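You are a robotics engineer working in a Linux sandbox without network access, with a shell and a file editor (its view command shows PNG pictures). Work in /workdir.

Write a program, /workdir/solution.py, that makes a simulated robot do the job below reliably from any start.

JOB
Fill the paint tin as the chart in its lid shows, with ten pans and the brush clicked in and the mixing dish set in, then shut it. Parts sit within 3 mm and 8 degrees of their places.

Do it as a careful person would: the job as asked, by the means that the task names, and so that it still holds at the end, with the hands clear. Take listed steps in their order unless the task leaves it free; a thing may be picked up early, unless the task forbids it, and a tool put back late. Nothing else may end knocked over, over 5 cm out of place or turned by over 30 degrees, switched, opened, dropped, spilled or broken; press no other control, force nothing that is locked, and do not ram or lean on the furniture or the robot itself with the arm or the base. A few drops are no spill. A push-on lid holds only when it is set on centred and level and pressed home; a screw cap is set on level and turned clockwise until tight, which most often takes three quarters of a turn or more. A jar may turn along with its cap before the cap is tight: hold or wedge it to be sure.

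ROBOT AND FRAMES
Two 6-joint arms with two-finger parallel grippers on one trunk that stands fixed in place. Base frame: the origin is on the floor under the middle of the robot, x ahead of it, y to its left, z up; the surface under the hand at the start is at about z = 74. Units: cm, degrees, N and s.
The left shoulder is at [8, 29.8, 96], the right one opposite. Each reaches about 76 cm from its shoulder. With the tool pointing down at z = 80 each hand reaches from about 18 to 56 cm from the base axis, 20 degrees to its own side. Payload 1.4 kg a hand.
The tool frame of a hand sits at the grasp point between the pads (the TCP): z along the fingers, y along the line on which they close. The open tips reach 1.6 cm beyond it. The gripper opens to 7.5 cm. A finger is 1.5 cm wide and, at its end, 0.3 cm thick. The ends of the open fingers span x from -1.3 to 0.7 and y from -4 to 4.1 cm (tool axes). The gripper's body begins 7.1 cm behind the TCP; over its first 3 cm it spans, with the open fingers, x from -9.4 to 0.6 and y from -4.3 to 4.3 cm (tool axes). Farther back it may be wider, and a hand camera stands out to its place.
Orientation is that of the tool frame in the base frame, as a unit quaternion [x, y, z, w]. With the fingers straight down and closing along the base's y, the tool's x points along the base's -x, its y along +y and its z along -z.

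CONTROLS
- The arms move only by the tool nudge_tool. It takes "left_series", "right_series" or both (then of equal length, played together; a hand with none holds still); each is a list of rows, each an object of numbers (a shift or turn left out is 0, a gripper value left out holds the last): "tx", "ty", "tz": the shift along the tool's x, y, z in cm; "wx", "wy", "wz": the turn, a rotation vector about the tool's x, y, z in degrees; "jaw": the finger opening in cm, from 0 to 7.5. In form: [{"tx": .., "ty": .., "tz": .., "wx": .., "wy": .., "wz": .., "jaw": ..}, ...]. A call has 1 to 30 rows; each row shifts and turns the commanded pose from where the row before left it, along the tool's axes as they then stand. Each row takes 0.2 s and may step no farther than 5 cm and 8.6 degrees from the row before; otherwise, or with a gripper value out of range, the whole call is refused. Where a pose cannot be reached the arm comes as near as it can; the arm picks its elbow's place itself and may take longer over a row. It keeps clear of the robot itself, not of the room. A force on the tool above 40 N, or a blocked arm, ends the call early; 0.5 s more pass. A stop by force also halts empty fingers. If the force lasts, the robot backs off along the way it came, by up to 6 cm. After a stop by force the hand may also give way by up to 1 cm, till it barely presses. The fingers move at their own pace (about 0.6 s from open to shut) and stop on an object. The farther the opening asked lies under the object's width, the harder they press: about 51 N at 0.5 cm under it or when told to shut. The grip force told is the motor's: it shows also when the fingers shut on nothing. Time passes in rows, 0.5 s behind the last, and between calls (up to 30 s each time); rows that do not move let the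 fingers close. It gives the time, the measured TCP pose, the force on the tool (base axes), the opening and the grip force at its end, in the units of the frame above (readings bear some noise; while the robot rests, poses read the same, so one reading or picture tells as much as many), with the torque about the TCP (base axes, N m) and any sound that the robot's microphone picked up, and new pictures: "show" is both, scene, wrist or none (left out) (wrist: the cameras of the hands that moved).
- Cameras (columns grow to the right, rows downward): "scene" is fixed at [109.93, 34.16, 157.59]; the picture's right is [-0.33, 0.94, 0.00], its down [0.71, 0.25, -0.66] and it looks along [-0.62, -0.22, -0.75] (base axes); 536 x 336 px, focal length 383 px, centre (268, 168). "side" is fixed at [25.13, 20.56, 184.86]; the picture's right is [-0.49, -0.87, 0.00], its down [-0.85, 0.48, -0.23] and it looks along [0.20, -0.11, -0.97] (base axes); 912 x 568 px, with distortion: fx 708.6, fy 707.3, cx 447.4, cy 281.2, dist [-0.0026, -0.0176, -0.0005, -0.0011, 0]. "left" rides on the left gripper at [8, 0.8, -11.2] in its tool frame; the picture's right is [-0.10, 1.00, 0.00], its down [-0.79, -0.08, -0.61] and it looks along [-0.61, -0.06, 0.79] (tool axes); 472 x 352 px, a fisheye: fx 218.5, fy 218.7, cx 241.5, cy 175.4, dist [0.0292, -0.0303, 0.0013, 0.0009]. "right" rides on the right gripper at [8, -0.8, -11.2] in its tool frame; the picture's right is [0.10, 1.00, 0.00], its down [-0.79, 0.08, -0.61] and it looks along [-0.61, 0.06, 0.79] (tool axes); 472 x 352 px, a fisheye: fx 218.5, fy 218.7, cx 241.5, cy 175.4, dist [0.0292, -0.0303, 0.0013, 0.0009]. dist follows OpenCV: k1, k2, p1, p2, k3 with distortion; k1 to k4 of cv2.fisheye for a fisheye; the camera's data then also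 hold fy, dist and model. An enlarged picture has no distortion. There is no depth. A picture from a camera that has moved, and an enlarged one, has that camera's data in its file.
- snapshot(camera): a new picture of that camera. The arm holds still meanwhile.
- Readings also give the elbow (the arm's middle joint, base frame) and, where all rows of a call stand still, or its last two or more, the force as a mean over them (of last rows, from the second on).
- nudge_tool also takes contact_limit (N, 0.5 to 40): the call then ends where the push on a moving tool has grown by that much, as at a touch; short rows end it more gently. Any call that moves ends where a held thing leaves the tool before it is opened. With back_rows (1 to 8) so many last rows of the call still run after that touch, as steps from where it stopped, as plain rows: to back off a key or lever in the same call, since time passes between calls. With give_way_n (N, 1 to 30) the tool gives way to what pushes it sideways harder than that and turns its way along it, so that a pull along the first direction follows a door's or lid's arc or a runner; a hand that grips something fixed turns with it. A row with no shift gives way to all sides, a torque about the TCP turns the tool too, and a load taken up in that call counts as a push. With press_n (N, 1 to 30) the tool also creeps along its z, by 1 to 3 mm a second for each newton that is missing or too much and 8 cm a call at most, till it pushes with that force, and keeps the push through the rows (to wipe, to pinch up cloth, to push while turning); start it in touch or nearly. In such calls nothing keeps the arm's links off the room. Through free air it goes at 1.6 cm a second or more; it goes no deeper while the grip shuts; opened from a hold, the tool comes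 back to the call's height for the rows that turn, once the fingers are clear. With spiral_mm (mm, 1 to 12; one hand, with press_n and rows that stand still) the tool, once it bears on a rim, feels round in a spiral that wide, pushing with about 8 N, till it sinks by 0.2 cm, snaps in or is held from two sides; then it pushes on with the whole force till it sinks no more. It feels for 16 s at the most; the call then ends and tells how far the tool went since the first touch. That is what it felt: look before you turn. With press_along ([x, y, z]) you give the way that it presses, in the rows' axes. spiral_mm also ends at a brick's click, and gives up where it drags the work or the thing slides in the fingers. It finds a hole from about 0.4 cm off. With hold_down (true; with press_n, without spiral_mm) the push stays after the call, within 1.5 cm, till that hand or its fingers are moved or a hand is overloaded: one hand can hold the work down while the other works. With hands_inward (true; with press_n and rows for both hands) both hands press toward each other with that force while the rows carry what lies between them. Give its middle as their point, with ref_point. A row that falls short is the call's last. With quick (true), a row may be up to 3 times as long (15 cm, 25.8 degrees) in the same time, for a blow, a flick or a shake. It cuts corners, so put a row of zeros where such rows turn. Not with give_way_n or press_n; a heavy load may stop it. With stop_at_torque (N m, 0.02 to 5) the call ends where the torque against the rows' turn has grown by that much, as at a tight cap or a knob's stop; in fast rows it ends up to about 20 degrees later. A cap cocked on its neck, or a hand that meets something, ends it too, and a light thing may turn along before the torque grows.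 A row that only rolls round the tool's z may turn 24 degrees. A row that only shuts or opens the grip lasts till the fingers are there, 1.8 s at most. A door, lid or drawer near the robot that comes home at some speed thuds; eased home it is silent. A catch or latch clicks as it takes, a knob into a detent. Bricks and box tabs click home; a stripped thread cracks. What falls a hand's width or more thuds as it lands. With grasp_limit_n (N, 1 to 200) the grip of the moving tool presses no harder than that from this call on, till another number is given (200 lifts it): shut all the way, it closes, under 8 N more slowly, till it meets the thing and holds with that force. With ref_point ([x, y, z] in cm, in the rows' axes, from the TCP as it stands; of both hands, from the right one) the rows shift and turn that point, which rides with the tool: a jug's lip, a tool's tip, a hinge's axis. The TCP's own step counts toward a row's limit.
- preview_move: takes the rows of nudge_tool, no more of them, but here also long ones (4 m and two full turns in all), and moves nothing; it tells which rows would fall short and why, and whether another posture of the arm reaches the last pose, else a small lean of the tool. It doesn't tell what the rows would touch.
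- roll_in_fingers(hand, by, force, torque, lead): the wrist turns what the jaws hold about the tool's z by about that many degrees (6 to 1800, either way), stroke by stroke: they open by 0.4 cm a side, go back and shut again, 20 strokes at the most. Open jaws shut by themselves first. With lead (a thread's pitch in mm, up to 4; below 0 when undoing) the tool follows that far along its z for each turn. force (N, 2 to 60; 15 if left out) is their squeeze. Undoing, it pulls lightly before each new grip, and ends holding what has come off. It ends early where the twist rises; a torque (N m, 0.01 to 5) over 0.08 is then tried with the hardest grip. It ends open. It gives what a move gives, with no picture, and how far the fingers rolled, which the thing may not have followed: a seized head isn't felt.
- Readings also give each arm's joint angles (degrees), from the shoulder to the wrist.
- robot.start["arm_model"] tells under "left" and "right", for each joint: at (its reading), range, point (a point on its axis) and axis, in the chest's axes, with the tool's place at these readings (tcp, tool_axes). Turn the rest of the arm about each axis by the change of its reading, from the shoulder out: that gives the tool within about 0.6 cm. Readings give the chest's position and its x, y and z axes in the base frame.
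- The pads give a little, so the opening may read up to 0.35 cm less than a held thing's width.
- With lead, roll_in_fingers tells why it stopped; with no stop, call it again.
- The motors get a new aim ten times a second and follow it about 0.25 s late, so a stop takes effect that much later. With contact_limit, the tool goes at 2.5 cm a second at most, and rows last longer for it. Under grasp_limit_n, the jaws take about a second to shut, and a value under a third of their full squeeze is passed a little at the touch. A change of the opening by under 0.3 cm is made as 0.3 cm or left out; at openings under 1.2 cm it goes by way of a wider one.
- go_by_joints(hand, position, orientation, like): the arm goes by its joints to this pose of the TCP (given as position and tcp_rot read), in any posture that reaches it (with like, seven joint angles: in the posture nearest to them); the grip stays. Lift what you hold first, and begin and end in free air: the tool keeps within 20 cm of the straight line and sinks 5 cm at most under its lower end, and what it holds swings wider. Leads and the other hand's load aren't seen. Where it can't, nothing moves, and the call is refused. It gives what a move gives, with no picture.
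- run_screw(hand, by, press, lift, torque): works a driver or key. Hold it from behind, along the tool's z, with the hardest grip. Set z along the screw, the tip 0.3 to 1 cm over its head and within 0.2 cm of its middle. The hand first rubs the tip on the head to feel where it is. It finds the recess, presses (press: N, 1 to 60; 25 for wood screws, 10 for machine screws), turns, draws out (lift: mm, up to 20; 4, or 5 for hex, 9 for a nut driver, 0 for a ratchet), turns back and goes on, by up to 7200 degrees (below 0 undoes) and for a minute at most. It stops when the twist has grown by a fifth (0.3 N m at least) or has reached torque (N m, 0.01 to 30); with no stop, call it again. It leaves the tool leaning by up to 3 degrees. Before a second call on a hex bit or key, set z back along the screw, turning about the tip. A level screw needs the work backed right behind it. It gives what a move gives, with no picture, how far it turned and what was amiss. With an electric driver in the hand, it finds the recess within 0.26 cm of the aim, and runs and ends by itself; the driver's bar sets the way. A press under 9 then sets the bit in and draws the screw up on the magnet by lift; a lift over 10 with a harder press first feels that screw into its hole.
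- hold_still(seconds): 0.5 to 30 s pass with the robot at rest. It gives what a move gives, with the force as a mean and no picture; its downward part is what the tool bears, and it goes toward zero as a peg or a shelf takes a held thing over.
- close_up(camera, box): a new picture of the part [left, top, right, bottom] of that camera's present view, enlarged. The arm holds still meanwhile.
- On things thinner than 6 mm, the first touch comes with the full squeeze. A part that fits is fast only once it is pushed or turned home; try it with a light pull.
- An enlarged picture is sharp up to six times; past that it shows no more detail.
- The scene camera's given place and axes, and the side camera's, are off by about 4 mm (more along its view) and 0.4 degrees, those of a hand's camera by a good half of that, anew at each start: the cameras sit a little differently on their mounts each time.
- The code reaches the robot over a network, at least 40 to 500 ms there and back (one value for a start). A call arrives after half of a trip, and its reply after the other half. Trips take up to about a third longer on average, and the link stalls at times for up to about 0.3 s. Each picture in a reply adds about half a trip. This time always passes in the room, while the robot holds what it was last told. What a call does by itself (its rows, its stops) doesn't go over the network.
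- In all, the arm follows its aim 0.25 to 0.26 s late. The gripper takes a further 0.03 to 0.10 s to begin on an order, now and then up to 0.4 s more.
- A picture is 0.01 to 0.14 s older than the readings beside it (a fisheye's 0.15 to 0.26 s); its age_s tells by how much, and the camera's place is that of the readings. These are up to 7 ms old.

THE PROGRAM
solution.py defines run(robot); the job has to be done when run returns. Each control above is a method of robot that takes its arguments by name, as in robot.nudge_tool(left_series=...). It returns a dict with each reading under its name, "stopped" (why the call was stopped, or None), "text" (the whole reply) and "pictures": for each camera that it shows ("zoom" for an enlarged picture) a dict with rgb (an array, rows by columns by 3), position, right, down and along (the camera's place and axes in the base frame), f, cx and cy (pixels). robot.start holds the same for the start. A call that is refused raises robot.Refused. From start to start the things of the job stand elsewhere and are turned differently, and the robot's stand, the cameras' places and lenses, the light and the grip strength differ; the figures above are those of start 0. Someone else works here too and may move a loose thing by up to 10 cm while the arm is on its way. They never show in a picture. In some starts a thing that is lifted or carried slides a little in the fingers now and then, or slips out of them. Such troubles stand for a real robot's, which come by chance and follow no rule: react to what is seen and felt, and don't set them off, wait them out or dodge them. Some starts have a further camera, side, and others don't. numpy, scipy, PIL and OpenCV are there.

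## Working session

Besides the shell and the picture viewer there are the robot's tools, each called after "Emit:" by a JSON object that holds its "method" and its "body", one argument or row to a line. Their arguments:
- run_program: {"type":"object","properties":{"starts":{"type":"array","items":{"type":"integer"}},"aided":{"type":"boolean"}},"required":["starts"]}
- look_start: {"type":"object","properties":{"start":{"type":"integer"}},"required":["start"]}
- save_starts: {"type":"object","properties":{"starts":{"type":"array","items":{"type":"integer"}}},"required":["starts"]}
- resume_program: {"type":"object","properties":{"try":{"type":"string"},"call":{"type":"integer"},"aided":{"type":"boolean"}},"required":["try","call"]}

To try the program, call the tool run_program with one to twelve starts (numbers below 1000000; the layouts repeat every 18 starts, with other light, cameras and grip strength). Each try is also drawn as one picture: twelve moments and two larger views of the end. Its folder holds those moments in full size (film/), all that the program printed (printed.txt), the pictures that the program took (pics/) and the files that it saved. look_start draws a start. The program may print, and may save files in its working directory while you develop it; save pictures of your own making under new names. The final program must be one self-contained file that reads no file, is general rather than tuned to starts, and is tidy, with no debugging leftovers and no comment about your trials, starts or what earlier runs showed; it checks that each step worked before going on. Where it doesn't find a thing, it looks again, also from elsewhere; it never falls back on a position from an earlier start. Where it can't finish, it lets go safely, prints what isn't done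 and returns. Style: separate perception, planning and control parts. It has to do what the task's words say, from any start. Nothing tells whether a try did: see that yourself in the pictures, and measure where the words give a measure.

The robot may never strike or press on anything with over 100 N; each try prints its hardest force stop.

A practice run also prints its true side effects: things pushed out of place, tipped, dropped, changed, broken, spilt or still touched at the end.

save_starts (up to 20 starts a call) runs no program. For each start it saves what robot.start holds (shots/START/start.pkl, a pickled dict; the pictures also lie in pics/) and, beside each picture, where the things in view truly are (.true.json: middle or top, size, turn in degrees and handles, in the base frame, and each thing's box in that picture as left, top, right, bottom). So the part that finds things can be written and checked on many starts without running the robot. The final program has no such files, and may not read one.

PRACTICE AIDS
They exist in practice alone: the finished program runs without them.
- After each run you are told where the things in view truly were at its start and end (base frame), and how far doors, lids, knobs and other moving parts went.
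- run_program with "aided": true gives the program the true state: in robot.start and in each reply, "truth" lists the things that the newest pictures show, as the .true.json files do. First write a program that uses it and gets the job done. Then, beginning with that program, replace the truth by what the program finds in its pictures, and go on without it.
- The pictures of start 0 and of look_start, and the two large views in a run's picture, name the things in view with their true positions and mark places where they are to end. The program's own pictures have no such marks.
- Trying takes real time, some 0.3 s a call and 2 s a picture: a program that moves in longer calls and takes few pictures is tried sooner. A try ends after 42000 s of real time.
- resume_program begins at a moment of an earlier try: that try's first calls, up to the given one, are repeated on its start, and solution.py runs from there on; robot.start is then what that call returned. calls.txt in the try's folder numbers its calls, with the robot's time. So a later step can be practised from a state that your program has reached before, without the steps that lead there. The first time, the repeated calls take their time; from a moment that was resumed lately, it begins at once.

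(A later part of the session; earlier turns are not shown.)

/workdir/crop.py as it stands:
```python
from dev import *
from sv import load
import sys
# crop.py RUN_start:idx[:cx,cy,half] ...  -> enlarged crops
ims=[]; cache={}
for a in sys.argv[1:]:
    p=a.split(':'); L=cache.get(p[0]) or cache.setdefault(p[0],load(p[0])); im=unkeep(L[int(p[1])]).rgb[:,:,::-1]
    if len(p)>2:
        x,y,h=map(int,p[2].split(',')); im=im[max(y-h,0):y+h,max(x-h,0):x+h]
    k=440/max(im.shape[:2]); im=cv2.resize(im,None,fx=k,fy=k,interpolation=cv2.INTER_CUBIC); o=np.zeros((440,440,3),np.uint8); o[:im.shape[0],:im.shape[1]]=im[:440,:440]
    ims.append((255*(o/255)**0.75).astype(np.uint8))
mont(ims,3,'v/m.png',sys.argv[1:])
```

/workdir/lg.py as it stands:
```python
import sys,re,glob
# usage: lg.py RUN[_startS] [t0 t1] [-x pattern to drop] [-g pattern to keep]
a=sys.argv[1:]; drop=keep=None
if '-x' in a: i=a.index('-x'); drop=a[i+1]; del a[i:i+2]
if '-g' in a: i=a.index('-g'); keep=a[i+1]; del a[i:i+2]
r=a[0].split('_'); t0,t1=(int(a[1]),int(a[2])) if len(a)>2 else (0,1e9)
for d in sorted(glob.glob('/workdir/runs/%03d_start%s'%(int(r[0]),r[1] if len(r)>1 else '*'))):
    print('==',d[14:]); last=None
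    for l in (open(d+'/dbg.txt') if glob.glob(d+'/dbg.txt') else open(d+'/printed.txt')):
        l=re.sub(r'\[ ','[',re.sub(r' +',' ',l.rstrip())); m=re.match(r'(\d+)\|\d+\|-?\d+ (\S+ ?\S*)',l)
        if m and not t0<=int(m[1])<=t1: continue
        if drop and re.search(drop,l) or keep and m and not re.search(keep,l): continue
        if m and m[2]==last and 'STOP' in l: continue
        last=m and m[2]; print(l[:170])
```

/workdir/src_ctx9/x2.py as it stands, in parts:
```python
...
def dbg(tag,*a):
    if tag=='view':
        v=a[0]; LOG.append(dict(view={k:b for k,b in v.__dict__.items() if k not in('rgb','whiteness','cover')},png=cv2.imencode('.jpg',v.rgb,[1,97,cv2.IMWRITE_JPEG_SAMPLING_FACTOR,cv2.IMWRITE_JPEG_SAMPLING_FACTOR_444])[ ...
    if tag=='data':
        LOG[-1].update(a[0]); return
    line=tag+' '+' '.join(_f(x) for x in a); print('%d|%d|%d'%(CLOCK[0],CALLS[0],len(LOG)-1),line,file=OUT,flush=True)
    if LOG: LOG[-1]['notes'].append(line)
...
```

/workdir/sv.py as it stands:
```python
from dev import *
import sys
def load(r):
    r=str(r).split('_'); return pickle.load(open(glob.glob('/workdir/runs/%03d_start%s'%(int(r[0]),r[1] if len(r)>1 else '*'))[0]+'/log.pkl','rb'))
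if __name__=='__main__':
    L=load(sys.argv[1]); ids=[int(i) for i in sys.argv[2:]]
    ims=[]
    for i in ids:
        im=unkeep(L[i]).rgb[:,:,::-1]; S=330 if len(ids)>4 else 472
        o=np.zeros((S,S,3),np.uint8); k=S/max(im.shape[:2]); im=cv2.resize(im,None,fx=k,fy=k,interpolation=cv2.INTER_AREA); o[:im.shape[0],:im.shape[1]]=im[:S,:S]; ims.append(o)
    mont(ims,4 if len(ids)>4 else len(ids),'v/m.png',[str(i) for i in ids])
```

```bash
cd /workdir && python3 lg.py 45_7 1551 2070 -x 'see tin|held|line up|aim|closing' | cut -c1-200 | head -150
```

```text
== 045_start7
1551|1016|427 seated dish (0.89 [0.04 0.06 0.08 0.41 0.74 0.01])
1551|1016|427 DONE dish True True
1551|1016|427 PART brush 0 brush [62. 42.17 74.96]
1560|1019|428 hover brush ((brush 0.83)) [-2.57 1.45 -0.26 -2.61 -0.03 1.64]
1560|1019|428 plan 4.02 11 -16 0.90 True
1571|1026|431 astride (0.82 [-0.32 -0.06 -0.24] 1.17 [-2.4 -0.6 3. ])
1578|1031|431 rise -0.11
1579|1032|431 gripped 0.73 57.20
1605|1046|437 sunk 0.04 0.46 [-4.1 1.9 5.9] False
1607|1047|437 press 6 [-1.3 1.5 7.3] False
1608|1048|437 press 11 [-2.8 1.8 13.3] False
1610|1049|437 press 16 [-0.8 0.8 17.3] False
1612|1050|437 press 21 [-1.7 0.1 23.2] False
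1613|1051|437 press 26 [-1.7 0.9 27.8] False
1620|1057|439 seated brush (0.86 [0.07 -0.35 0.09 1.21 -0. -0.08])
1629|1062|441 poke 0.12
1634|1065|441 press 6 [-3.6 2.8 6.9] False
1636|1066|441 press 11 [1.4 -1.4 12.1] False
1638|1067|441 press 16 [-5.4 3.1 17.4] False
1639|1068|441 press 21 [-1.1 1.2 22.9] False
1641|1069|441 press 26 [-3.4 2.6 28.5] False
1642|1070|441 press 31 [3. -1.9 32.3] False
1644|1071|441 STOP nudge_tool stopped in row 3 (left hand): the arm was blocked (hand on something o () [35. 68. 0. 46. 70. 91. 4.] (3.60 -3.20 4.70)
1653|1078|443 poke 0.13
1658|1081|443 press 6 [-4.1 4. 8. ] False
1660|1082|443 press 11 [-3.5 1.4 12.8] False
1662|1083|443 press 16 [-3.6 2. 17.8] False
1663|1084|443 press 21 [-1.9 1.8 23.5] False
1665|1085|443 press 26 [-1.9 1.2 28. ] False
1666|1086|443 STOP nudge_tool stopped in row 4 (left hand): the arm was blocked (hand on something o () [36. 63. 0. 55. 60. 91. 5.] (1.80 -0.90 4.30)
1675|1093|445 poke 0.13
1681|1096|445 press 6 [-5. 2.7 7.2] False
1682|1097|445 press 11 [-1.3 1.2 11.6] False
1684|1098|445 press 16 [3.2 -1.6 19.7] False
1686|1099|445 press 21 [-3.3 2.1 23. ] False
1687|1100|445 press 26 [-0.6 0.7 28. ] False
1689|1101|445 press 31 [1.4 0. 31.9] False
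1690|1102|445 STOP nudge_tool stopped in row 3 (left hand): the arm was blocked (hand on something o () [33. 64. 0. 54. 65. 90. 2.] (2.90 -2.30 4.20)
1693|1104|445 DONE brush True False
1693|1104|445 PART brush 1 brush [43.71 4.78 76.17]
1697|1107|446 hover brush ((brush 0.98) (pink 0.78) (purple 0.77) (red 0.68) (teal 0.59) (orange 0.58) (black 0.56)) [-0.19 -0.34 -0.58 -2.76 -1.55 -0.51]
1697|1108|447 plan 36.42 18 24 0.90 True
1717|1119|452 astride (0.71 [0.25 -0.28 0.07] 1.17 [-2.6 2.2 4.2])
1725|1124|452 rise -0.05
1726|1125|452 gripped 0.87 6.00
1729|1128|454 pull 1.42 1.31
1751|1144|462 on clips 0.08 0.41
1751|1144|462 sunk 0.30 0.13 [-3.9 1.5 4.7] False
1755|1148|464 pull 1.12 1.12
1766|1156|469 on clips 0.05 0.19
1766|1156|469 sunk 0.09 0.12 [-5.3 3.7 3.6] False
1768|1157|469 press 6 [-3. 1. 6.7] False
1769|1158|469 press 11 [-3.6 3.3 12.5] False
1771|1159|469 press 16 [-1.4 1.4 17.8] False
1773|1160|469 press 21 [-2.3 1. 23.6] False
1774|1161|469 press 26 [-0.4 0.7 26.8] False
1781|1167|471 seated brush (0.84 [0.04 0.15 0.09 0.93 -0. 0.41])
1789|1172|473 poke 0.32
1792|1174|474 poke 0.19
1798|1177|474 press 6 [-2.7 1.7 6.4] False
1800|1178|474 press 11 [-5.2 4.3 11.2] False
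1801|1179|474 press 16 [-4.1 2.8 17.3] False
1803|1180|474 press 21 [-2.9 3.4 22.6] False
1805|1181|474 press 26 [1.7 -1.7 27.4] False
1806|1182|474 press 31 [1.5 -1.3 32. ] False
1807|1183|474 STOP nudge_tool stopped in row 3 (left hand): the arm was blocked (hand on something o () [35. 68. 0. 44. 70. 91. 4.] (5.50 -4.50 4.90)
1816|1190|476 poke 0.16
1824|1194|476 press 6 [-3.9 3.6 7.4] False
1826|1195|476 press 11 [-2.9 2. 11.6] False
1827|1196|476 press 16 [-4.1 3.1 18.2] False
1829|1197|476 press 21 [-0.8 0.8 23.2] False
1830|1198|476 press 26 [-0.5 1.5 27.1] False
1832|1199|476 STOP nudge_tool stopped in row 4 (left hand): the arm was blocked (hand on something o () [36. 61. 0. 57. 58. 91. 6.] (2.40 -0.30 3.80)
1841|1206|478 poke 0.29
1844|1208|479 poke 0.07
1850|1211|479 press 6 [-7.2 5.2 7.1] False
1851|1212|479 press 11 [-1.1 0.4 12.1] False
1853|1213|479 press 16 [-4.3 3.6 16.3] False
1854|1214|479 press 21 [-3.1 2. 23. ] False
1856|1215|479 press 26 [-1.4 1.4 28.1] False
1858|1216|479 press 31 [-1.4 0.7 31.6] False
1859|1217|479 STOP nudge_tool stopped in row 3 (left hand): the arm was blocked (hand on something o () [33. 67. 0. 48. 69. 90. 2.] (4.50 -3.40 4.50)
1862|1219|479 DONE brush True False
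1862|1219|479 PART brush 2 brush [43.92 4.76 76.15]
1867|1222|480 hover brush ((brush 0.98) (purple 0.80) (pink 0.78) (red 0.68) (brown 0.63) (orange 0.61) (teal 0.58) (black 0.56)) [-0.19 0.29 -0.62 1.63 -1.56 0.8 ]
1867|1223|481 plan 39.37 18 24 0.90 True
1879|1230|484 astride (0.71 [0.22 -0.14 0.13] 0.87 [-2.7 3.3 4.1])
1887|1235|484 rise -0.13
1888|1236|484 gripped 0.84 5.70
1892|1239|486 pull 1.43 1.31
1909|1252|492 sunk 0.02 0.49 [-4.2 2.3 5.2] False
1911|1253|492 press 6 [-1.1 0.6 6.5] False
1913|1254|492 press 11 [-4.6 3.4 11.6] False
1915|1255|492 press 16 [-0.1 -0.3 18.3] False
1916|1256|492 press 21 [-0.7 1.9 23.6] False
1918|1257|492 press 26 [-2.1 1.7 27.3] False
1924|1263|494 seated brush (0.90 [0.07 -0.31 0.09 0.83 -0. 0.25])
1932|1268|496 poke 0.17
1938|1271|496 press 6 [-4.9 3.6 7.6] False
1940|1272|496 press 11 [-1.9 1.5 12.5] False
1941|1273|496 press 16 [-3.7 1.4 17.1] False
1943|1274|496 press 21 [-1.2 1.1 22.2] False
1945|1275|496 press 26 [-1.9 1.3 27.8] False
1946|1276|496 press 31 [0. -0.4 32.7] False
1948|1277|496 press 36 [5.9 -3.1 10.9] False
1950|1278|496 press 41 [-2.2 0.8 11.6] False
1953|1280|496 STOP nudge_tool None (left hand out of reach, approached as far as the arm can: row 1 (row 1: joint 4 at its end (1 is at the should) [34. 67. 0. 20. 87. 91
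1953|1280|496 RISE 2.60
1954|1281|496 STOP nudge_tool None (left hand out of reach, approached as far as the arm can: row 1 (row 1: joint 4 at its end (1 is at the should) [34. 66. 0. 19. 88. 91
1961|1287|498 poke 0.16
1967|1290|498 press 6 [-4.6 2.6 8.2] False
1969|1291|498 press 11 [-2.7 2.5 12.2] False
1970|1292|498 press 16 [-2.7 2.1 18.3] False
1972|1293|498 press 21 [-2.7 2.4 22.5] False
1973|1294|498 press 26 [-2.1 1.7 28.1] False
1975|1295|498 STOP nudge_tool stopped in row 4 (left hand): the arm was blocked (hand on something o () [36. 62. 0. 55. 59. 91. 6.] (2.50 -1.10 4.50)
1984|1302|500 poke 0.32
1987|1304|501 poke 0.09
1993|1307|501 press 6 [-6.6 4.7 7.3] False
1994|1308|501 press 11 [-3.6 2.6 11.9] False
1996|1309|501 press 16 [-3.2 3.1 17.4] False
1997|1310|501 press 21 [-1.9 1.7 22.9] False
1999|1311|501 press 26 [-1.4 1.2 28.2] False
2001|1312|501 press 31 [-3. 1.8 30.6] False
2002|1313|501 STOP nudge_tool stopped in row 3 (left hand): the arm was blocked (hand on something o () [33. 65. 0. 51. 66. 90. 3.] (3.90 -3.00 5.10)
2005|1315|501 DONE brush True False
2005|1315|501 PART brush 3 brush [44.06 4.76 76.16]
2009|1318|502 hover brush ((brush 0.97) (pink 0.81) (red 0.79) (purple 0.74) (black 0.61) (teal 0.59) (brown 0.59)) [-0.15 -0.25 -0.48 -2.68 -1.49 -0.26]
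2009|1319|503 plan 31.68 11 24 0.90 True
2021|1326|506 astride (0.68 [0.21 -0.18 0.24] 0.65 [-1.8 1.6 3.6])
2030|1331|506 rise 0.03
2031|1332|506 gripped 0.84 5.60
2034|1335|508 pull 1.31 1.24
2052|1348|514 on clips 0.05 0.44
2052|1348|514 sunk 0.13 0.13 [-5.1 3. 5.7] False
2054|1349|514 press 6 [-2.5 1.5 7.3] False
2056|1350|514 press 11 [0.9 -0.1 12.6] False
2057|1351|514 heard: snap
2057|1351|514 press 16 [-2. 2.1 16.8] True
2064|1357|516 seated brush (0.86 [0.08 -0.1 0.09 0.52 -0. 0.36])
2064|1357|516 DONE brush True True
2069|1361|518 seated black (1.00 [0.06 0.03 0.08 0.13 -0.53 1.56])
2069|1362|519 seated blue (1.00 [0.09 0.05 0.08 0.14 -0.69 -0.04])
2069|1363|520 seated brown (1.00 [0.06 0.03 0.08 0.15 -0.51 -0.64])
2069|1364|521 seated brush (0.88 [0.11 -0.13 0.08 0.23 -0. 0.48])
2069|1365|522 seated dish (0.45 [0.05 0.24 0.08 0.19 2.11 0.02])
2069|1366|523 seated green (1.00 [0.07 0.04 0.08 0.17 -0.56 -0.91])
2069|1367|524 seated orange (1.00 [0.07 0.02 0.08 0.19 -0.76 0.22])
2069|1368|525 seated pink (1.00 [0.05 0.01 0.08 0.21 -0.5 -0.04])
```

```bash
cd /workdir && python3 crop.py 45_7:439 45_7:471 45_7:494 45_7:516 45_7:446 45_7:480; grep -h "seated brush" runs/0[34]*/dbg.txt | cut -d' ' -f2- ; grep -n "BRUSH_SEAT\|BRUSH_HALF" src/*.py
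```

```text
seated brush (0.83 [-0.01 -0.05  0.08 -0.86 -0.   -0.16])
seated brush (0.84 [ 0.03 -0.08  0.1   1.1  -0.    0.24])
seated brush (0.82 [ 0.02 -0.09  0.09  1.72  0.    0.41])
seated brush (0.85 [ 0.03 -0.07  0.09 -0.26 -0.   -0.13])
seated brush (0.98 [-0.04  0.12  0.09  2.37  0.    0.04])
seated brush (0.88 [-0.09  0.1   0.09 -1.71  0.    0.37])
seated brush (0.87 [ 0.02 -0.16  0.09 -0.5   0.    0.71])
seated brush (0.95 [ 0.02 -0.13  0.08 -0.05 -0.    0.54])
seated brush (0.86 [-0.02 -0.27  0.09 -2.39 -0.    0.94])
seated brush (0.87 [-0.02 -0.18  0.08 -0.02 -0.    0.68])
seated brush (0.96 [-0.02  0.06  0.08  1.96  0.    0.15])
seated brush (0.86 [-0.01 -0.24  0.09 -0.47  0.   -0.18])
seated brush (0.89 [-0.01  0.03  0.08 -0.31  0.    0.22])
seated brush (0.88 [-0.02 -0.26  0.09 -2.3   0.    0.39])
seated brush (0.89 [-0.06 -0.05  0.09 -1.05  0.    0.31])
seated brush (0.89 [ 0.02 -0.22  0.09 -2.19 -0.    0.08])
seated brush (0.88 [-0.   -0.27  0.08 -0.51 -0.    0.78])
seated brush (0.90 [ 0.    0.04  0.08 -0.14  0.    0.02])
seated brush (0.82 [ 0.03 -0.08  0.09  0.01  0.    0.13])
seated brush (0.86 [ 0.11 -0.23  0.08 -1.79  0.    0.25])
seated brush (0.90 [ 0.09 -0.15  0.09 -0.44  0.    0.08])
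seated brush (0.94 [ 0.05  0.04  0.08  1.21 -0.   -0.64])
seated brush (0.90 [ 0.15 -0.06  0.08 -0.76  0.   -0.99])
seated brush (0.98 [ 0.02  0.06  0.07  1.47 -0.   -0.02])
seated brush (0.97 [-0.05 -0.06  0.09  2.27  0.   -0.6 ])
seated brush (0.97 [-0.   -0.01  0.09  1.58 -0.    0.1 ])
seated brush (0.97 [ 0.06 -0.04  0.07  1.81  0.    0.8 ])
seated brush (0.91 [ 0.11 -0.01  0.08  1.19 -0.   -0.87])
seated brush (0.93 [ 0.1  -0.17  0.08  0.14 -0.    0.05])
seated brush (0.83 [ 0.05 -0.07  0.08  0.65 -0.    0.05])
seated brush (0.91 [ 0.06 -0.06  0.08  0.48 -0.    0.05])
seated brush (0.86 [ 0.05 -0.33  0.09  0.21 -0.   -0.23])
seated brush (0.96 [ 0.12 -0.14  0.09 -0.7  -0.   -0.15])
seated brush (0.82 [ 0.01  0.79  0.08 -0.31  0.    0.05])
seated brush (0.93 [ 0.09 -0.13  0.09  1.48 -0.    0.27])
seated brush (0.93 [ 0.08 -0.11  0.08  0.24  0.    0.6 ])
seated brush (0.92 [ 0.09 -0.12  0.08  0.01  0.    0.49])
seated brush (0.90 [ 0.1  -0.12  0.08 -0.03  0.    0.48])
seated brush (0.86 [ 0.07 -0.35  0.09  1.21 -0.   -0.08])
seated brush (0.84 [ 0.04  0.15  0.09  0.93 -0.    0.41])
seated brush (0.90 [ 0.07 -0.31  0.09  0.83 -0.    0.25])
seated brush (0.86 [ 0.08 -0.1   0.09  0.52 -0.    0.36])
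seated brush (0.88 [ 0.11 -0.13  0.08  0.23 -0.    0.48])
src/c_shapes.py:12:BRUSH_SEAT = shift(-2.4, 0, TIN_FLOOR + 0.45) @ spin(z=-90)
src/c_shapes.py:19:BRUSH_HALF = np.array([0.45, 5.2, 0.45])
src/e_parts.py:19:        self.half = {"dish": DISH_HALF, "brush": BRUSH_HALF}.get(name, PAN_HALF) if half is None else half
src/g_scene.py:22:        return {**seats, "dish": DISH_SEAT, "brush": BRUSH_SEAT}
```

View /workdir/v/m.png

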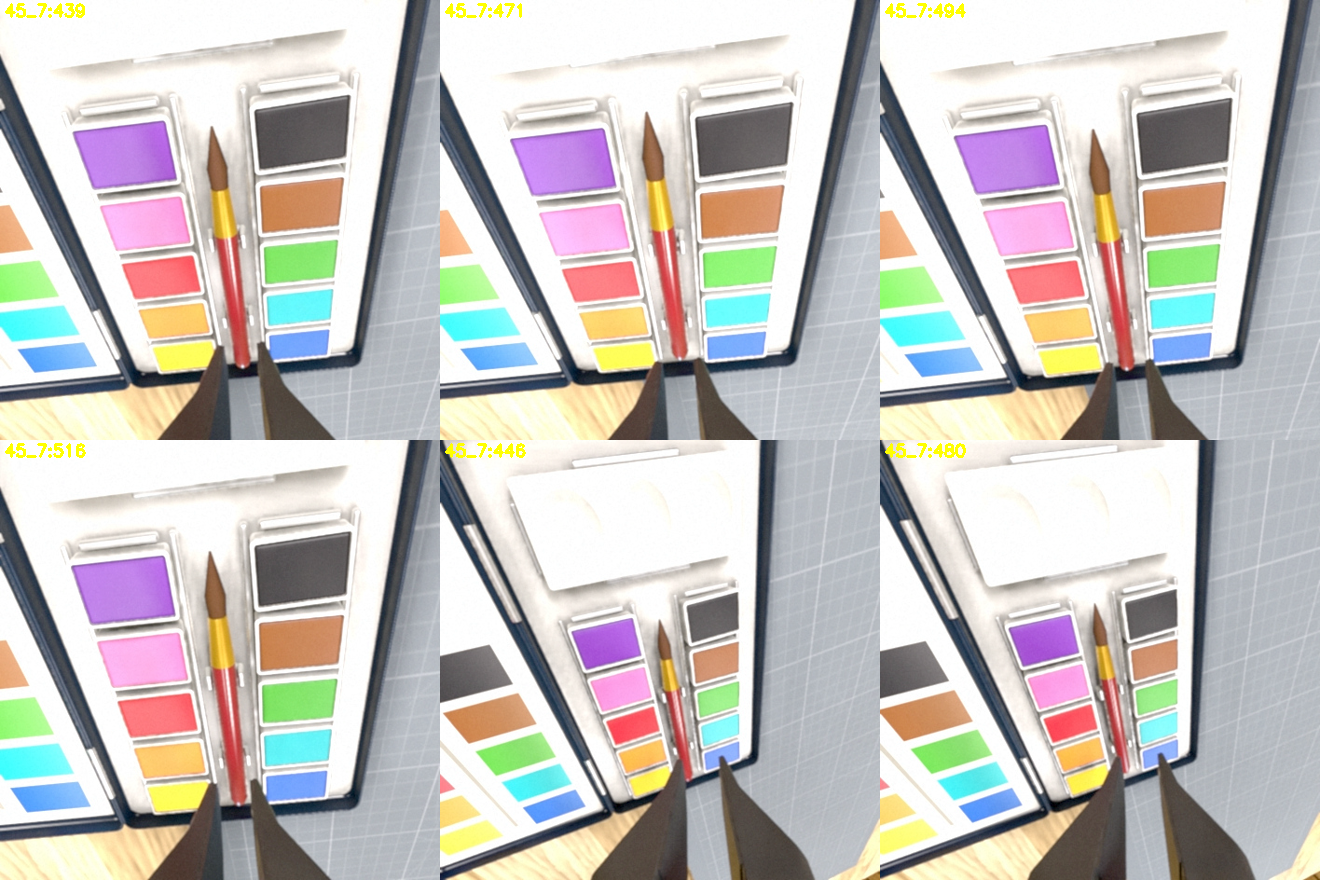

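```bash
cd /workdir && cat > t70.py <<'E'
import glob,re
for d in sorted(glob.glob('runs/03[129]_*')+glob.glob('runs/04[05-9]*')+glob.glob('runs/05*')):
    try: L=[re.sub(r'^\S+ ','',l).strip() for l in open(d+'/dbg.txt') if l.strip()]
    except: continue
    on=False; s=''; f=''
    for l in L:
        if l.startswith('PART'): on=l.split()[1]=='brush'
        if not on: continue
        w=l.split()
        if w[0]=='plan': g=' [t%s l%s]'%(w[2],w[3])
        if w[0]=='gripped': s+=g
        if w[0]=='on': s+=' c%s/%s'%(w[2],w[3])
        if w[0]=='sunk': s+=' s%s/%s'%(w[1],w[2])
        if w[0]=='press' and w[-1]=='True': s+=' CLICK@'+w[1]
        if w[0]=='seated' and w[1]=='brush': m=re.findall(r'-?\d+\.\d*',l); s+=' y=%s(p%s)'%(m[2],m[4]) if len(m)>4 else ' unseen'
        if w[0]=='poke' and not s.endswith('p'): s+=' p'
        if w[0]=='DONE': print(d[5:],s); s=''; on=False
E
python3 t70.py; sed -n 1,140p src/f_refit.py
```

```text
032_start1  [t4 l0] s0.47/1.06 s0.40/1.07 s0.36/1.05 s0.43/1.17 s0.42/1.05 s0.36/1.07 s0.46/1.11 [t4 l0] s0.31/0.79 c0.08/0.02 s0.12/0.12 y=-0.05(p-0.86)
032_start3  [t-10 l20] s0.13/0.56 s0.13/0.55 s0.17/0.66 s0.17/0.62 c0.11/0.07 s0.09/0.12 y=0.12(p2.37)
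032_start4  [t18 l-16] s0.22/1.03 s0.16/0.97 s0.21/1.05 s0.17/0.92 s0.10/0.91 s0.21/1.02 s0.25/1.02 [t11 l0] s0.27/0.79 c0.09/0.23 s0.16/0.12 y=-0.16(p-0.5)
032_start5  [t11 l-16] s0.30/0.92 s0.15/0.86 c0.09/0.23 s0.02/0.12 y=-0.27(p-2.39)
039_start1  [t4 l0] c0.04/0.24 s0.05/0.12 CLICK@21 y=0.04(p-0.14)
039_start8  [t18 l-28] c0.01/0.33 s0.16/0.11 c0.04/0.10 s0.03/0.12 CLICK@11 y=-0.23(p-1.79)
040_start10  [t-3 l16] c0.04/0.32 s0.13/0.12 CLICK@16 y=0.04(p1.21)
040_start11  [t4 l16] c0.13/-0.13 s0.23/0.13 c0.16/0.08 s0.18/0.12 c0.14/0.08 s0.15/0.12 y=0.06(p1.47) p CLICK@21
040_start6  [t-3 l16] c0.02/0.30 s0.05/0.11 CLICK@21 y=-0.01(p1.58)
040_start7  [t18 l-16] c0.08/0.36 s0.25/0.12 c0.09/0.42 s0.30/0.13 c0.08/0.36 s0.21/0.12 c0.11/0.10 s0.11/0.12 y=-0.01(p1.19)
040_start9  [t25 l-12] s0.11/0.49 s0.09/0.49 y=-0.33(p0.21) p CLICK@21
045_start12  [t25 l-12] c0.07/0.44 s0.33/0.12 c0.05/0.40 s0.29/0.12 c0.07/-0.08 s0.22/0.12 y=0.79(p-0.31)
045_start12  [t11 l28] c0.02/0.32 s0.12/0.12 CLICK@11 y=-0.13(p1.48)
045_start7  [t11 l-16] s0.04/0.46 y=-0.35(p1.21) p
045_start7  [t18 l24] c0.08/0.41 s0.30/0.13 c0.05/0.19 s0.09/0.12 y=0.15(p0.93) p
045_start7  [t18 l24] s0.02/0.49 y=-0.31(p0.83) p
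045_start7  [t11 l24] c0.05/0.44 s0.13/0.13 CLICK@16 y=-0.1(p0.52)
# =============================================================================
# Perception: measuring a known part anew, where it lies or in the fingers
# =============================================================================

FINE = (0.15, 0.1, 0.06, 0.04, 0.03)


def fit_part(view, part, spread, reaches):
    """The fit of a part's edges, starting from where the part is taken to be."""
    if part.name == "dish":
        return fit_dish(view, part.pose, spread, reaches)
    if part.name == "brush":
        return fit_brush(brush_sights(view), part.pose, spread, reaches)
    facing = part.name != "blank" and unit(apply(inverse(part.pose), view.position))[2] > 0.1
    return fit_edges([(view, pan_edges if facing else pan_outline)], part.pose, spread, reaches)


def fit_held_pan(view, part, spread, reaches):
    shade = view.in_channel(((view.rgb.min(axis=2) + 8.0) / 255) ** 0.65)
    return fit_edges([(view, near_paint_edges), (shade, far_rim_edges)], part.pose, spread, reaches)


def fit_paint(view, part, spread, reaches):
    return fit_edges([(view, paint_edges)], part.pose, spread, reaches)


def refit_part(view, part, starts, spread, enough, fitter=fit_part):
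    """The part as a view shows it, searched from a few starting poses; None if none fits."""
    best = None
    for start in starts:
        for reaches in (FINE, (0.5, 0.35, 0.25) + FINE):
            fit = fitter(view, part.at(part.pose @ start), spread, reaches)
            if fit.count > 25 and (best is None or fit.share > best.share):
                best = fit
        if best is not None and best.share > enough + 0.25:
            break
    return Part(part.name, best.pose, best.share) if best is not None and best.share > enough else None


def refit_lying(view, part):
    starts = [shift()] + [shift(*(0.6 * sign * axis)) for axis in np.eye(3) for sign in (-1, 1)]
    return refit_part(view, part, starts, [1, 1, 1, 2 if part.name == "brush" else 4, 4, 5], 0.47)


def refit_brush_at_height(view, part):
    """The brush, where touch has told its height; one picture alone tells that badly."""
    return refit_part(view, part, [shift()], [0.15, 0.4, 1e-3, 2.5, 1, 1.5], 0.6)


def refit_held_brush(view, part):
    """The brush at its known depth in the fingers, unless another depth fits clearly better."""
    still = refit_brush_at_height(view, part)
    if still is not None and still.share > 0.85:
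        return still
    others = [refit_brush_at_height(view, part.slid(view.position, rise)) for rise in (-0.9, -0.6, -0.3, 0.3, 0.6)]
    best = max(filter(None, others), key=lambda other: other.share, default=None)
    return best if still is None or best is not None and best.share > still.share + 0.1 else still


def refit_held(view, part, anew):
    """A held part; it may have slid along the pads or turned about the line on which they close.

    Pans and the brush are best known from before, so their pose stays for as long as it fits.
    """
    still = refit_held_brush(view, part) if part.name == "brush" else None
    if still is not None:
        return still
    if part.name in ("dish", "brush"):
        spread = [0.1, 0.8, 0.4, 8, 1.5, 1.5]
        starts = [shift(y=y) @ spin(x=pitch) for y, pitch in ((0, 0), (0, 8), (0, -8), (0.8, 0), (-0.8, 0))]
        return refit_part(view, part, starts, spread, 0.45)
    bare = view.uncovered()
    still = fit_edges([(bare, near_paint_edges)], part.pose, [1e-3, 0.2, 1e-3, 0.2, 1e-2, 0.5], (0.2, 0.15, 0.1, 0.08))
    if still.share > 0.8 and not anew:
        return Part(part.name, still.pose, still.share)
    starts = [shift(), shift(z=-0.3), spin(y=15), spin(y=-15), shift(x=0.4), shift(x=-0.4), shift(z=-0.6)]
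    return refit_part(bare, part, starts, [0.4, 0.1, 0.4, 1, 12, 1], 0.68, fit_held_pan)


def refit_seated(view, part):
    """A part in the tin, taken to lie at about its seat's height."""
    starts = [shift(x, y) for x, y in ((0, 0), (0.4, 0), (-0.4, 0), (0, 0.4), (0, -0.4))]
    if part.name in ("dish", "brush"):
        return refit_part(view, part, starts, [0.5, 0.5, 0.02, 2, 2, 4], 0.4)
    found = refit_part(view, part, starts, [0.5, 0.5, 0.02, 2, 8, 4], 0.5, fit_paint)
    return found if found is not None and paint_name(view, found.pose) == part.name else None


def fit_fingers(view, tool, jaw):
    """Where the fingers are in a hand camera's picture, as a pose of the tool."""
    sights = [(view.uncovered(), lambda eye, _: finger_edges(jaw, eye))]
    starts = [shift()] + [shift(x, y) for x in (-0.4, 0.0, 0.4) for y in (-0.35, 0.0, 0.35)]
    return max((fit_edges(sights, tool @ start, [0.3, 0.3, 0.3, 0.01, 0.01, 0.01], (0.35, 0.25) + FINE[:-1])
                for start in starts), key=lambda fit: fit.share)
```

```bash
cd /workdir && cat src/d_find.py src/p_survey.py; sed -n 1,60p src/c_shapes.py; cat dev.py | head -40
```

```text
# =============================================================================
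# Perception: finding the tin
# =============================================================================


def tin_template(cell):
    """How white the open tin is from above, about its hinge, with zero mean."""
    x, y = np.meshgrid(np.arange(-9.0, 9.01, cell), np.arange(-12.0, 12.01, cell) + 5.9)
    white = np.zeros(x.shape, np.float32)
    white[(np.abs(x) < 8.45) & (np.abs(y) < 5.45)] = 0.8
    white[(np.abs(x) < 8.3) & (np.abs(y - LID_Y) < 5.3)] = 1.0
    for cell_x, cell_y in CELLS:
        white[(np.abs(x - cell_x) < 0.9) & (np.abs(y - LID_Y - cell_y) < 1.7)] = 0.1
    white -= ndimage.gaussian_filter(white, 1.5 / cell, mode="constant", cval=0.35)
    return white - white.mean()


def search_tin(view, guess, span, turns, cell):
    """The pose near the guess, within a span and by one of the turns, that looks most like the tin."""
    template = tin_template(cell)
    best, best_pose = -np.inf, guess
    for angle in turns:
        hinge = guess @ shift(y=5.9) @ spin(z=angle)
        x_range, y_range = (-9.0 - span, 9.01 + span), (-12.0 - span, 12.01 + span)
        image, seen = view.plan_view(hinge @ shift(z=0.5), x_range, y_range, cell)
        white, seen = image.min(axis=2).astype(np.float32), seen.astype(np.float32)
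        blurred = [cv2.GaussianBlur(a, (0, 0), 1.5 / cell) for a in (white * seen, seen)]
        detail = (white - blurred[0] / (blurred[1] + 1e-3)) * seen
        _, score, _, spot = cv2.minMaxLoc(cv2.matchTemplate(detail, template, cv2.TM_CCORR))
        if score > best:
            best, best_pose = score, hinge @ shift(spot[0] * cell - span, spot[1] * cell - span - 5.9)
    return best_pose


def fit_tin(view, guess, raised=0.0, reaches=(1.0, 0.8, 0.6, 0.45, 0.3, 0.2, 0.12, 0.1)):
    """The fit of the open tin. If its lid seems to have risen, the base is also sought from the lid."""
    def fit(start, widths):
        return fit_edges([(view, tin_edges)], start, [2, 2, 2, 6, 6, 6, 2], widths, [raised])

    fits = [fit(guess, reaches)]
    if abs(fits[0].extra[0] - raised) > 2.5:
        fits.append(fit(fits[0].pose @ lid_frame(fits[0].extra[0] - raised), reaches[-4:]))
    return max(fits, key=lambda fit: fit.share)


def best_tin(view, guesses, raised, chart):
    """The first good fit of the open tin from any of the guesses, else the best fair one, or None."""
    fair = []
    for guess, options in guesses:
        fit = fit_tin(view, guess, raised, **options)
        if fit.share > 0.68 and fit.count > 80 and fit.pose[2, 2] > 0.9 and shows_chart(view, fit, chart):
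            if fit.share > 0.85:
                return fit
            fair.append(fit)
    return max(fair, key=lambda fit: fit.share, default=None)


def find_tin(view, guess, span, chart=None):
    """The fit of the open tin, turned any way, within a span of the guess; or None."""
    def guesses():
        for height in (0.0, 2.0, -2.0, 4.0):
            rough = search_tin(view, shift(z=height) @ guess, span, np.arange(0, 360, 8), 0.5)
            for flip in (0, 180):
                flipped = rough @ HINGE @ spin(z=flip) @ inverse(HINGE)
                yield search_tin(view, flipped, 1.5, (-6, -3, 0, 3, 6), 0.25), {}

    return best_tin(view, guesses(), 0.0, chart)


def track_tin(view, guess, raised, chart):
    """The fit of the open tin, searched the more widely the less it is where it was; or None."""
    def guesses():
        yield guess, {"reaches": (0.25, 0.2, 0.12, 0.1)}
        yield guess, {}
        for start in (guess, shift(z=TABLE_Z + 0.8 - guess[2, 3]) @ levelled(guess)):
            for height in (0.0, -1.7, 1.7):
                yield search_tin(view, shift(z=height) @ start, 4.5, (-8, -4, 0, 4, 8), 0.25), {}

    return best_tin(view, guesses(), raised, chart) or find_tin(view, guess, 13.0, chart)


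def find_shut_tin(view, guess):
    """The fit of the shut tin, by the gold line on its lid, near the guess; or None."""
    cell, span = 0.2, 12.0
    scale = view.scale_at(apply(guess, [0, 0, LID_TOP]))
    red, _, blue = np.moveaxis(view.rgb.astype(np.float32), 2, 0)
    size = int(0.4 * scale + 4) | 1
    thin = cv2.morphologyEx((red - blue) / (red + blue + 60), cv2.MORPH_TOPHAT, np.ones((size, size)))
    lines = copy.copy(view)
    lines.rgb = cv2.GaussianBlur(np.clip(thin, 0.05, 0.2) - 0.05, (0, 0), 0.15 * scale)
    x, y = np.meshgrid(*(np.arange(-half - 1.4, half + 1.41, cell) for half in LABEL_HALF))
    beyond = np.maximum(np.abs(x) - LABEL_HALF[0], np.abs(y) - LABEL_HALF[1])
    template = (np.exp(-(beyond / 0.35) ** 2) - 0.4 * np.exp(-(beyond / 0.9) ** 2)).astype(np.float32)
    found = []
    for height, angle in itertools.product((0.0, -1.3, 1.3), range(-40, 41, 4)):
        tin = levelled(guess) @ shift(z=height) @ spin(z=angle)
        ranges = [(-half - 1.4 - span, half + 1.41 + span) for half in LABEL_HALF]
        image, seen = lines.plan_view(tin @ shift(z=LID_TOP), *ranges, cell)
        _, score, _, spot = cv2.minMaxLoc(cv2.matchTemplate(image * seen, template, cv2.TM_CCORR))
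        found.append((score, tin @ shift(*(np.array(spot) * cell - span))))
    sights = [(view.in_channel((thin - 0.02) / 0.4), label_edges)]
    fits = [fit_edges(sights, tin, [2, 2, 2, 1.5, 1.5, 6, 0.03], (0.6, 0.45, 0.3, 0.2, 0.15, 0.12), [2.0 / scale])
            for _, tin in sorted(found, key=lambda pair: -pair[0])[:3]]
    return max((fit for fit in fits if fit.share > 0.75 and fit.count > 75), key=lambda fit: fit.count, default=None)
# =============================================================================
# Control: looking for things
# =============================================================================

# Hand (0 left, 1 right), azimuth and tilt of the poses from which the table is surveyed.
STATIONS = [(0, 10, 17), (0, -25, 17), (1, -25, 17), (1, 10, 17), (0, 45, 17), (0, 80, 17), (0, 75, -8),
            (0, 25, -8), (0, -25, -8), (1, -55, 17), (1, -25, -8), (1, 25, -8), (1, 50, 17), (1, 80, 4)]

# Ever finer surveys: the least strength of a spot, how often it may be looked at, the number of stations.
SURVEYS = [(5.0, 1, 5), (2.3, 2, len(STATIONS)), (1.6, 2, len(STATIONS))]


def visit_stations(hands, scene):
    """Go to each station in turn, and give the hand that is there."""
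    for index, azimuth, tilt in STATIONS:
        hand = hands[index]
        hand.go(hand.station(azimuth, *((34, 103) if tilt > 0 else (26, 97)), tilt), scene.fence, jaw=7.5)
        yield hand


def sight_tin(hand, scene):
    """Look for the open tin anywhere before the hand. Gives the view and the tin's fit or None."""
    view = hand.look()
    ahead = view.position + 17.0 * unit(view.pose[:3, 2] * [1, 1, 0])
    rough = search_tin(view, shift(*(ahead[:2] - [0, 5.9]), TABLE_Z + 0.8), 24.0, np.arange(0, 360, 8), 0.5)
    view = hand.zoom(apply(rough, [0, 5.9, 0]), 16.0)
    fit = find_tin(view, rough, 8.0, scene.chart)
    dbg('tin', fit and (fit.share, fit.count, fit.pose[:3, 3], read_chart(view, fit)))
    return view, fit if fit is not None and abs(fit.pose[2, 3] - TABLE_Z) < 6.0 else None


def survey_tin(hands, scene):
    """Find the open tin; if its chart is not known, read it until two views agree."""
    charts = []
    for first in visit_stations(hands, scene):
        for hand in itertools.chain([first], glances(hands, scene)):
            view, fit = sight_tin(hand, scene)
            if fit is None:
                break
            scene.tin, scene.raised = fit.pose, fit.extra[0]
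            charts.append(read_chart(view, fit))
            scene.chart = scene.chart or (charts[-1] if charts[-1] in charts[:-1] else None)
            if scene.chart:
                return True
    return False


def see_tin(hand, scene, held=None):
    """Measure the tin anew from where the hand is. False if it is not in sight."""
    view = hand.look()
    if held is not None:
        cover_solid(view, apply(hand.tool, held.corners), 0.15)
    fit = track_tin(view, scene.tin, scene.raised, scene.chart)
    dbg('see tin', fit and (fit.share, fit.count, step_between(scene.tin, fit.pose), fit.extra))
    if fit is not None:
        scene.tin, scene.raised = fit.pose, fit.extra[0]
    return fit is not None


def examine(hand, scene, done, least, wanted, tin_too=False):
    """Look closely at the spots in view, the plainest first, until done() holds."""
    checked = []
    for place, strength in find_spots(hand.look()):
        if done() or strength < least or len(checked) >= 14:
            break
        if (wanted(place) and (tin_too or not scene.on_tin(place, 1.0))
                and all(length(place - other) > 3.5 for other in checked)):
            checked.append(place)
            parts = find_parts(hand.zoom(place, 7.5), place)
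            dbg('spot', place, strength, [(part.name, part.share) for part in parts])
            scene.absorb(parts, tin_too)
    return checked


def survey_parts(hands, scene, survey, done):
    """Search the table from station after station, until done() holds."""
    least, tries, stations = survey
    checked = []

    def wanted(place):
        in_reach = min(length((place - hand.kin.shoulder)[:2]) for hand in hands) < 73.0 and place[0] > 5.0
        return (in_reach and length((place - hand.tool[:3, 3])[:2]) < 42.0
                and all(part.distance(place) > 2.0 for part in scene.loose if part.name != "blank")
                and sum(length(place - other) < 2.5 for other in checked) < tries)

    for hand in itertools.islice(visit_stations(hands, scene), stations):
        checked += examine(hand, scene, done, least, wanted)
        if done():
            break


def look_out(hand, place):
    """A pose from which the hand's camera overlooks the surroundings of a place."""
    offset = (place - hand.kin.shoulder)[:2]
    azimuth = heading(offset) * hand.outward
    radius = np.clip(length(offset) - 6.0, 22.0, 48.0)
    return hand.station(azimuth, radius, 93.0, np.interp(radius, (22.0, 48.0), (-5.0, 20.0)))


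def search_near(hand, scene, name, place):
    """Look for a part round the place where it was lost, also on the tin."""
    for side in (0.0, 12.0, -12.0):
        hand.go(look_out(hand, place + side * unit(np.cross(UP, place - hand.kin.shoulder))), scene.fence, jaw=7.5)
        if length((place - scene.tin[:3, 3])[:2]) < 28.0:
            see_tin(hand, scene)
        for tin_too in (False, True):
            examine(hand, scene, lambda: scene.get(name) is not None, 2.0,
                    lambda spot: length((spot - place)[:2]) < 16.0 and scene.on_tin(spot, 1.0) == tin_too, tin_too)
        if scene.get(name) is not None:
            return True
    return False


def glances(hands, scene):
    """Overlook the tin from straight ahead, then from either side; gives the hand each time."""
    middle = apply(scene.tin, [0, 3.0, 0])
    hand = nearest_hand(hands, middle)
    for side in (0.0, 10.0, -10.0):
        place = middle + side * unit(np.cross(UP, middle - hand.kin.shoulder))
        hand.go(shift(z=2.0) @ look_out(hand, place), scene.fence, jaw=7.5)
        yield hand


def look_round_tin(hands, scene):
    """Measure the tin anew, and take in what lies near it. False if it is nowhere to be found."""
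    middle = apply(scene.tin, [0, 5.9, 0])
    hand = nearest_hand(hands, middle)
    hand.go(look_out(hand, middle), scene.fence, jaw=7.5)
    if not see_tin(hand, scene):
        return survey_tin(hands, scene)
    examine(hand, scene, lambda: False, 3.5, lambda spot: scene.on_tin(spot, 12.0)
            and all(part.distance(spot) > 2.0 for part in scene.loose))
    return True
# =============================================================================
# Perception: the shapes of the tin, the parts and the fingers
# =============================================================================

# Tin frame: origin under the middle of its base, x toward the dish, y toward the lid.
TIN_HALF = np.array([8.9, 5.9])
TIN_FLOOR, RIB_TOP, CLIP_TOP, TIN_RIM, CHART_Z = 0.3, 0.6, 1.1, 1.3, 0.475
LID_Y, LID_FLOOR, LID_TOP = 11.81, 0.73, 2.6
LABEL_HALF = np.array([6.25, 3.75])
CELLS = [(-6.8 + 2.2 * i, y) for y in (2.7, -2.7) for i in range(5)]
DISH_SEAT = shift(5.8, 0, TIN_FLOOR + 0.55)
BRUSH_SEAT = shift(-2.4, 0, TIN_FLOOR + 0.45) @ spin(z=-90)
HINGE = shift(0, 5.9, TIN_RIM)

# Part frames: origin in the middle, y along the length, z up when seated.
PAN_HALF = np.array([0.95, 1.5, 0.5])
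PAINT_HALF = np.array([0.85, 1.4])
DISH_HALF = np.array([1.5, 4.2, 0.55])
BRUSH_HALF = np.array([0.45, 5.2, 0.45])
ALONG = np.array([0.0, 1.0, 0.0])

TIP_Z = 1.6
TABLE_Z = 74.0
LYING_Z = TABLE_Z + 1.2


def lid_frame(raised):
    """Carries the flat-open lid, in the tin's frame, to where it is when raised by an angle."""
    return HINGE @ spin(x=raised) @ inverse(HINGE)


def chart_edges():
    edges = Edges()
    for x, y in CELLS:
        for a, b, out in rectangle_sides([x - 0.01, LID_Y + y, CHART_Z], 0.902, 1.695, 0.25):
            edges.add(a, b, out, 5 if out[0] else 3)
    return edges


CHART_EDGES = chart_edges()


def tray_edges(eye, centre, half_x, half_y, free_slope):
    """The border of a tray's white floor, where the tray's own wall does not hide it."""
    edges = Edges()
    for a, b, out in rectangle_sides(centre, half_x, half_y, 0.8):
        slope = (eye - a) @ out / max(eye[2] - a[2], 1e-3)
        edges.add(a, b, -out, 30 if out[0] else 44, float(slope < free_slope))
    return edges


def tin_edges(eye, extra):
    """The open tin; extra holds how far the lid is raised."""
    lid = lid_frame(extra[0])
    lid_eye = apply(inverse(lid), eye)
    chart = CHART_EDGES + tray_edges(lid_eye, [0, LID_Y, CHART_Z], 8.32, 5.313, 0.25)
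    return tray_edges(eye, [0, 0, TIN_FLOOR], 8.595, 5.586, 0.05) + chart.placed(lid)


def label_edges(eye, extra):
import sys,pickle,json,glob
for f in sorted(glob.glob('/workdir/src/[a-w]_*.py')): exec(compile(open(f).read(),f,'exec'))
from mont import mont
from truth import truth
np.set_printoptions(precision=3,suppress=True,linewidth=200)
def loadpic(f):
    d=json.load(open(f[:-4]+'.json')); d['rgb']=cv2.imread(f)[:,:,::-1].copy(); return d
def save(name,rgb): cv2.imwrite('/workdir/v/'+name+'.png',np.ascontiguousarray(rgb[:,:,::-1]))
def meas(r,h): return pose(Rotation.from_quat(r[h+'_tcp_rot']).as_matrix(),r[h+'_position'])
def draw(v,edges,S=2,im=None,col=(255,0,0),rad=16):
    if im is None: im=cv2.resize(v.rgb,None,fx=S,fy=S,interpolation=cv2.INTER_CUBIC)
    px=v.project(edges.points); ok=v.shows(px)&~v.covered(px)&(edges.rows[:,9]>0)
    for p in (px[ok]+.5)*S-.5: cv2.circle(im,tuple((p*16).astype(int)),rad,col,-1,cv2.LINE_AA,4)
    return im
def drawfit(v,model,f,**k): return draw(v,model(apply(inverse(f.pose),v.position),f.extra).placed(f.pose),**k)
def plot(series,w=500,h=300,title=''):
    im=np.full((h,w,3),255,np.uint8)
    X=np.concatenate([s[0] for s in series]);Y=np.concatenate([s[1] for s in series])
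    x0,x1,y0,y1=X.min(),X.max()+1e-9,Y.min(),Y.max()+1e-9
    f=lambda x,y:np.column_stack([50+(np.asarray(x)-x0)/(x1-x0)*(w-60),h-25-(np.asarray(y)-y0)/(y1-y0)*(h-45)]).astype(int)
    for t in np.linspace(0,1,5):
        p=f([x0+t*(x1-x0)],[y0+t*(y1-y0)])[0]
        cv2.line(im,(p[0],20),(p[0],h-25),(220,220,220));cv2.line(im,(50,p[1]),(w-10,p[1]),(220,220,220))
        cv2.putText(im,f'{x0+t*(x1-x0):.2f}',(p[0]-20,h-8),0,.4,(0,0,0));cv2.putText(im,f'{y0+t*(y1-y0):.2f}',(2,p[1]+4),0,.4,(0,0,0))
    for s,c in zip(series,[(200,0,0),(0,0,200),(0,150,0),(0,150,200),(150,0,150),(100,100,0)]*3):
        P=f(s[0],s[1]); cv2.polylines(im,[P],False,c,1,cv2.LINE_AA)
        for p in P: cv2.circle(im,tuple(p),2,c,-1)
    cv2.putText(im,title,(55,14),0,.5,(0,0,0))
    return im
MOUNT=np.array([[-0.097, -0.7872, -0.609, 7.9408], [0.9953, -0.0768, -0.0592, 0.7652], [-0.0002, -0.6118, 0.791, -11.153], [0.0, 0.0, 0.0, 1.0]])
_u,_,_vt=np.linalg.svd(MOUNT[:3,:3]);MOUNT[:3,:3]=_u@_vt
def tint(v,im):
    m=cv2.resize(v.cover,im.shape[1::-1],interpolation=cv2.INTER_NEAREST)>0
    im=im.copy(); im[m]=(im[m]*.6+np.array([0,100,0])).astype(np.uint8); return im
def unkeep(l):
    rgb=cv2.imdecode(l['png'],1)
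    v=View(dict(rgb=rgb,right=[1,0,0],down=[0,1,0],along=[0,0,1],position=[0,0,0],f=1,cx=0,cy=0)); v.__dict__.update(l['view']); v.cover=cv2.imdecode(l['cover'],0); return v
def runlog(n): return pickle.load(open(glob.glob(f'/workdir/runs/{n:03d}_*')[0]+'/log.pkl','rb'))
def survey_logs():
    for d in sorted(glob.glob('/workdir/runs/01[12]_*')):
```

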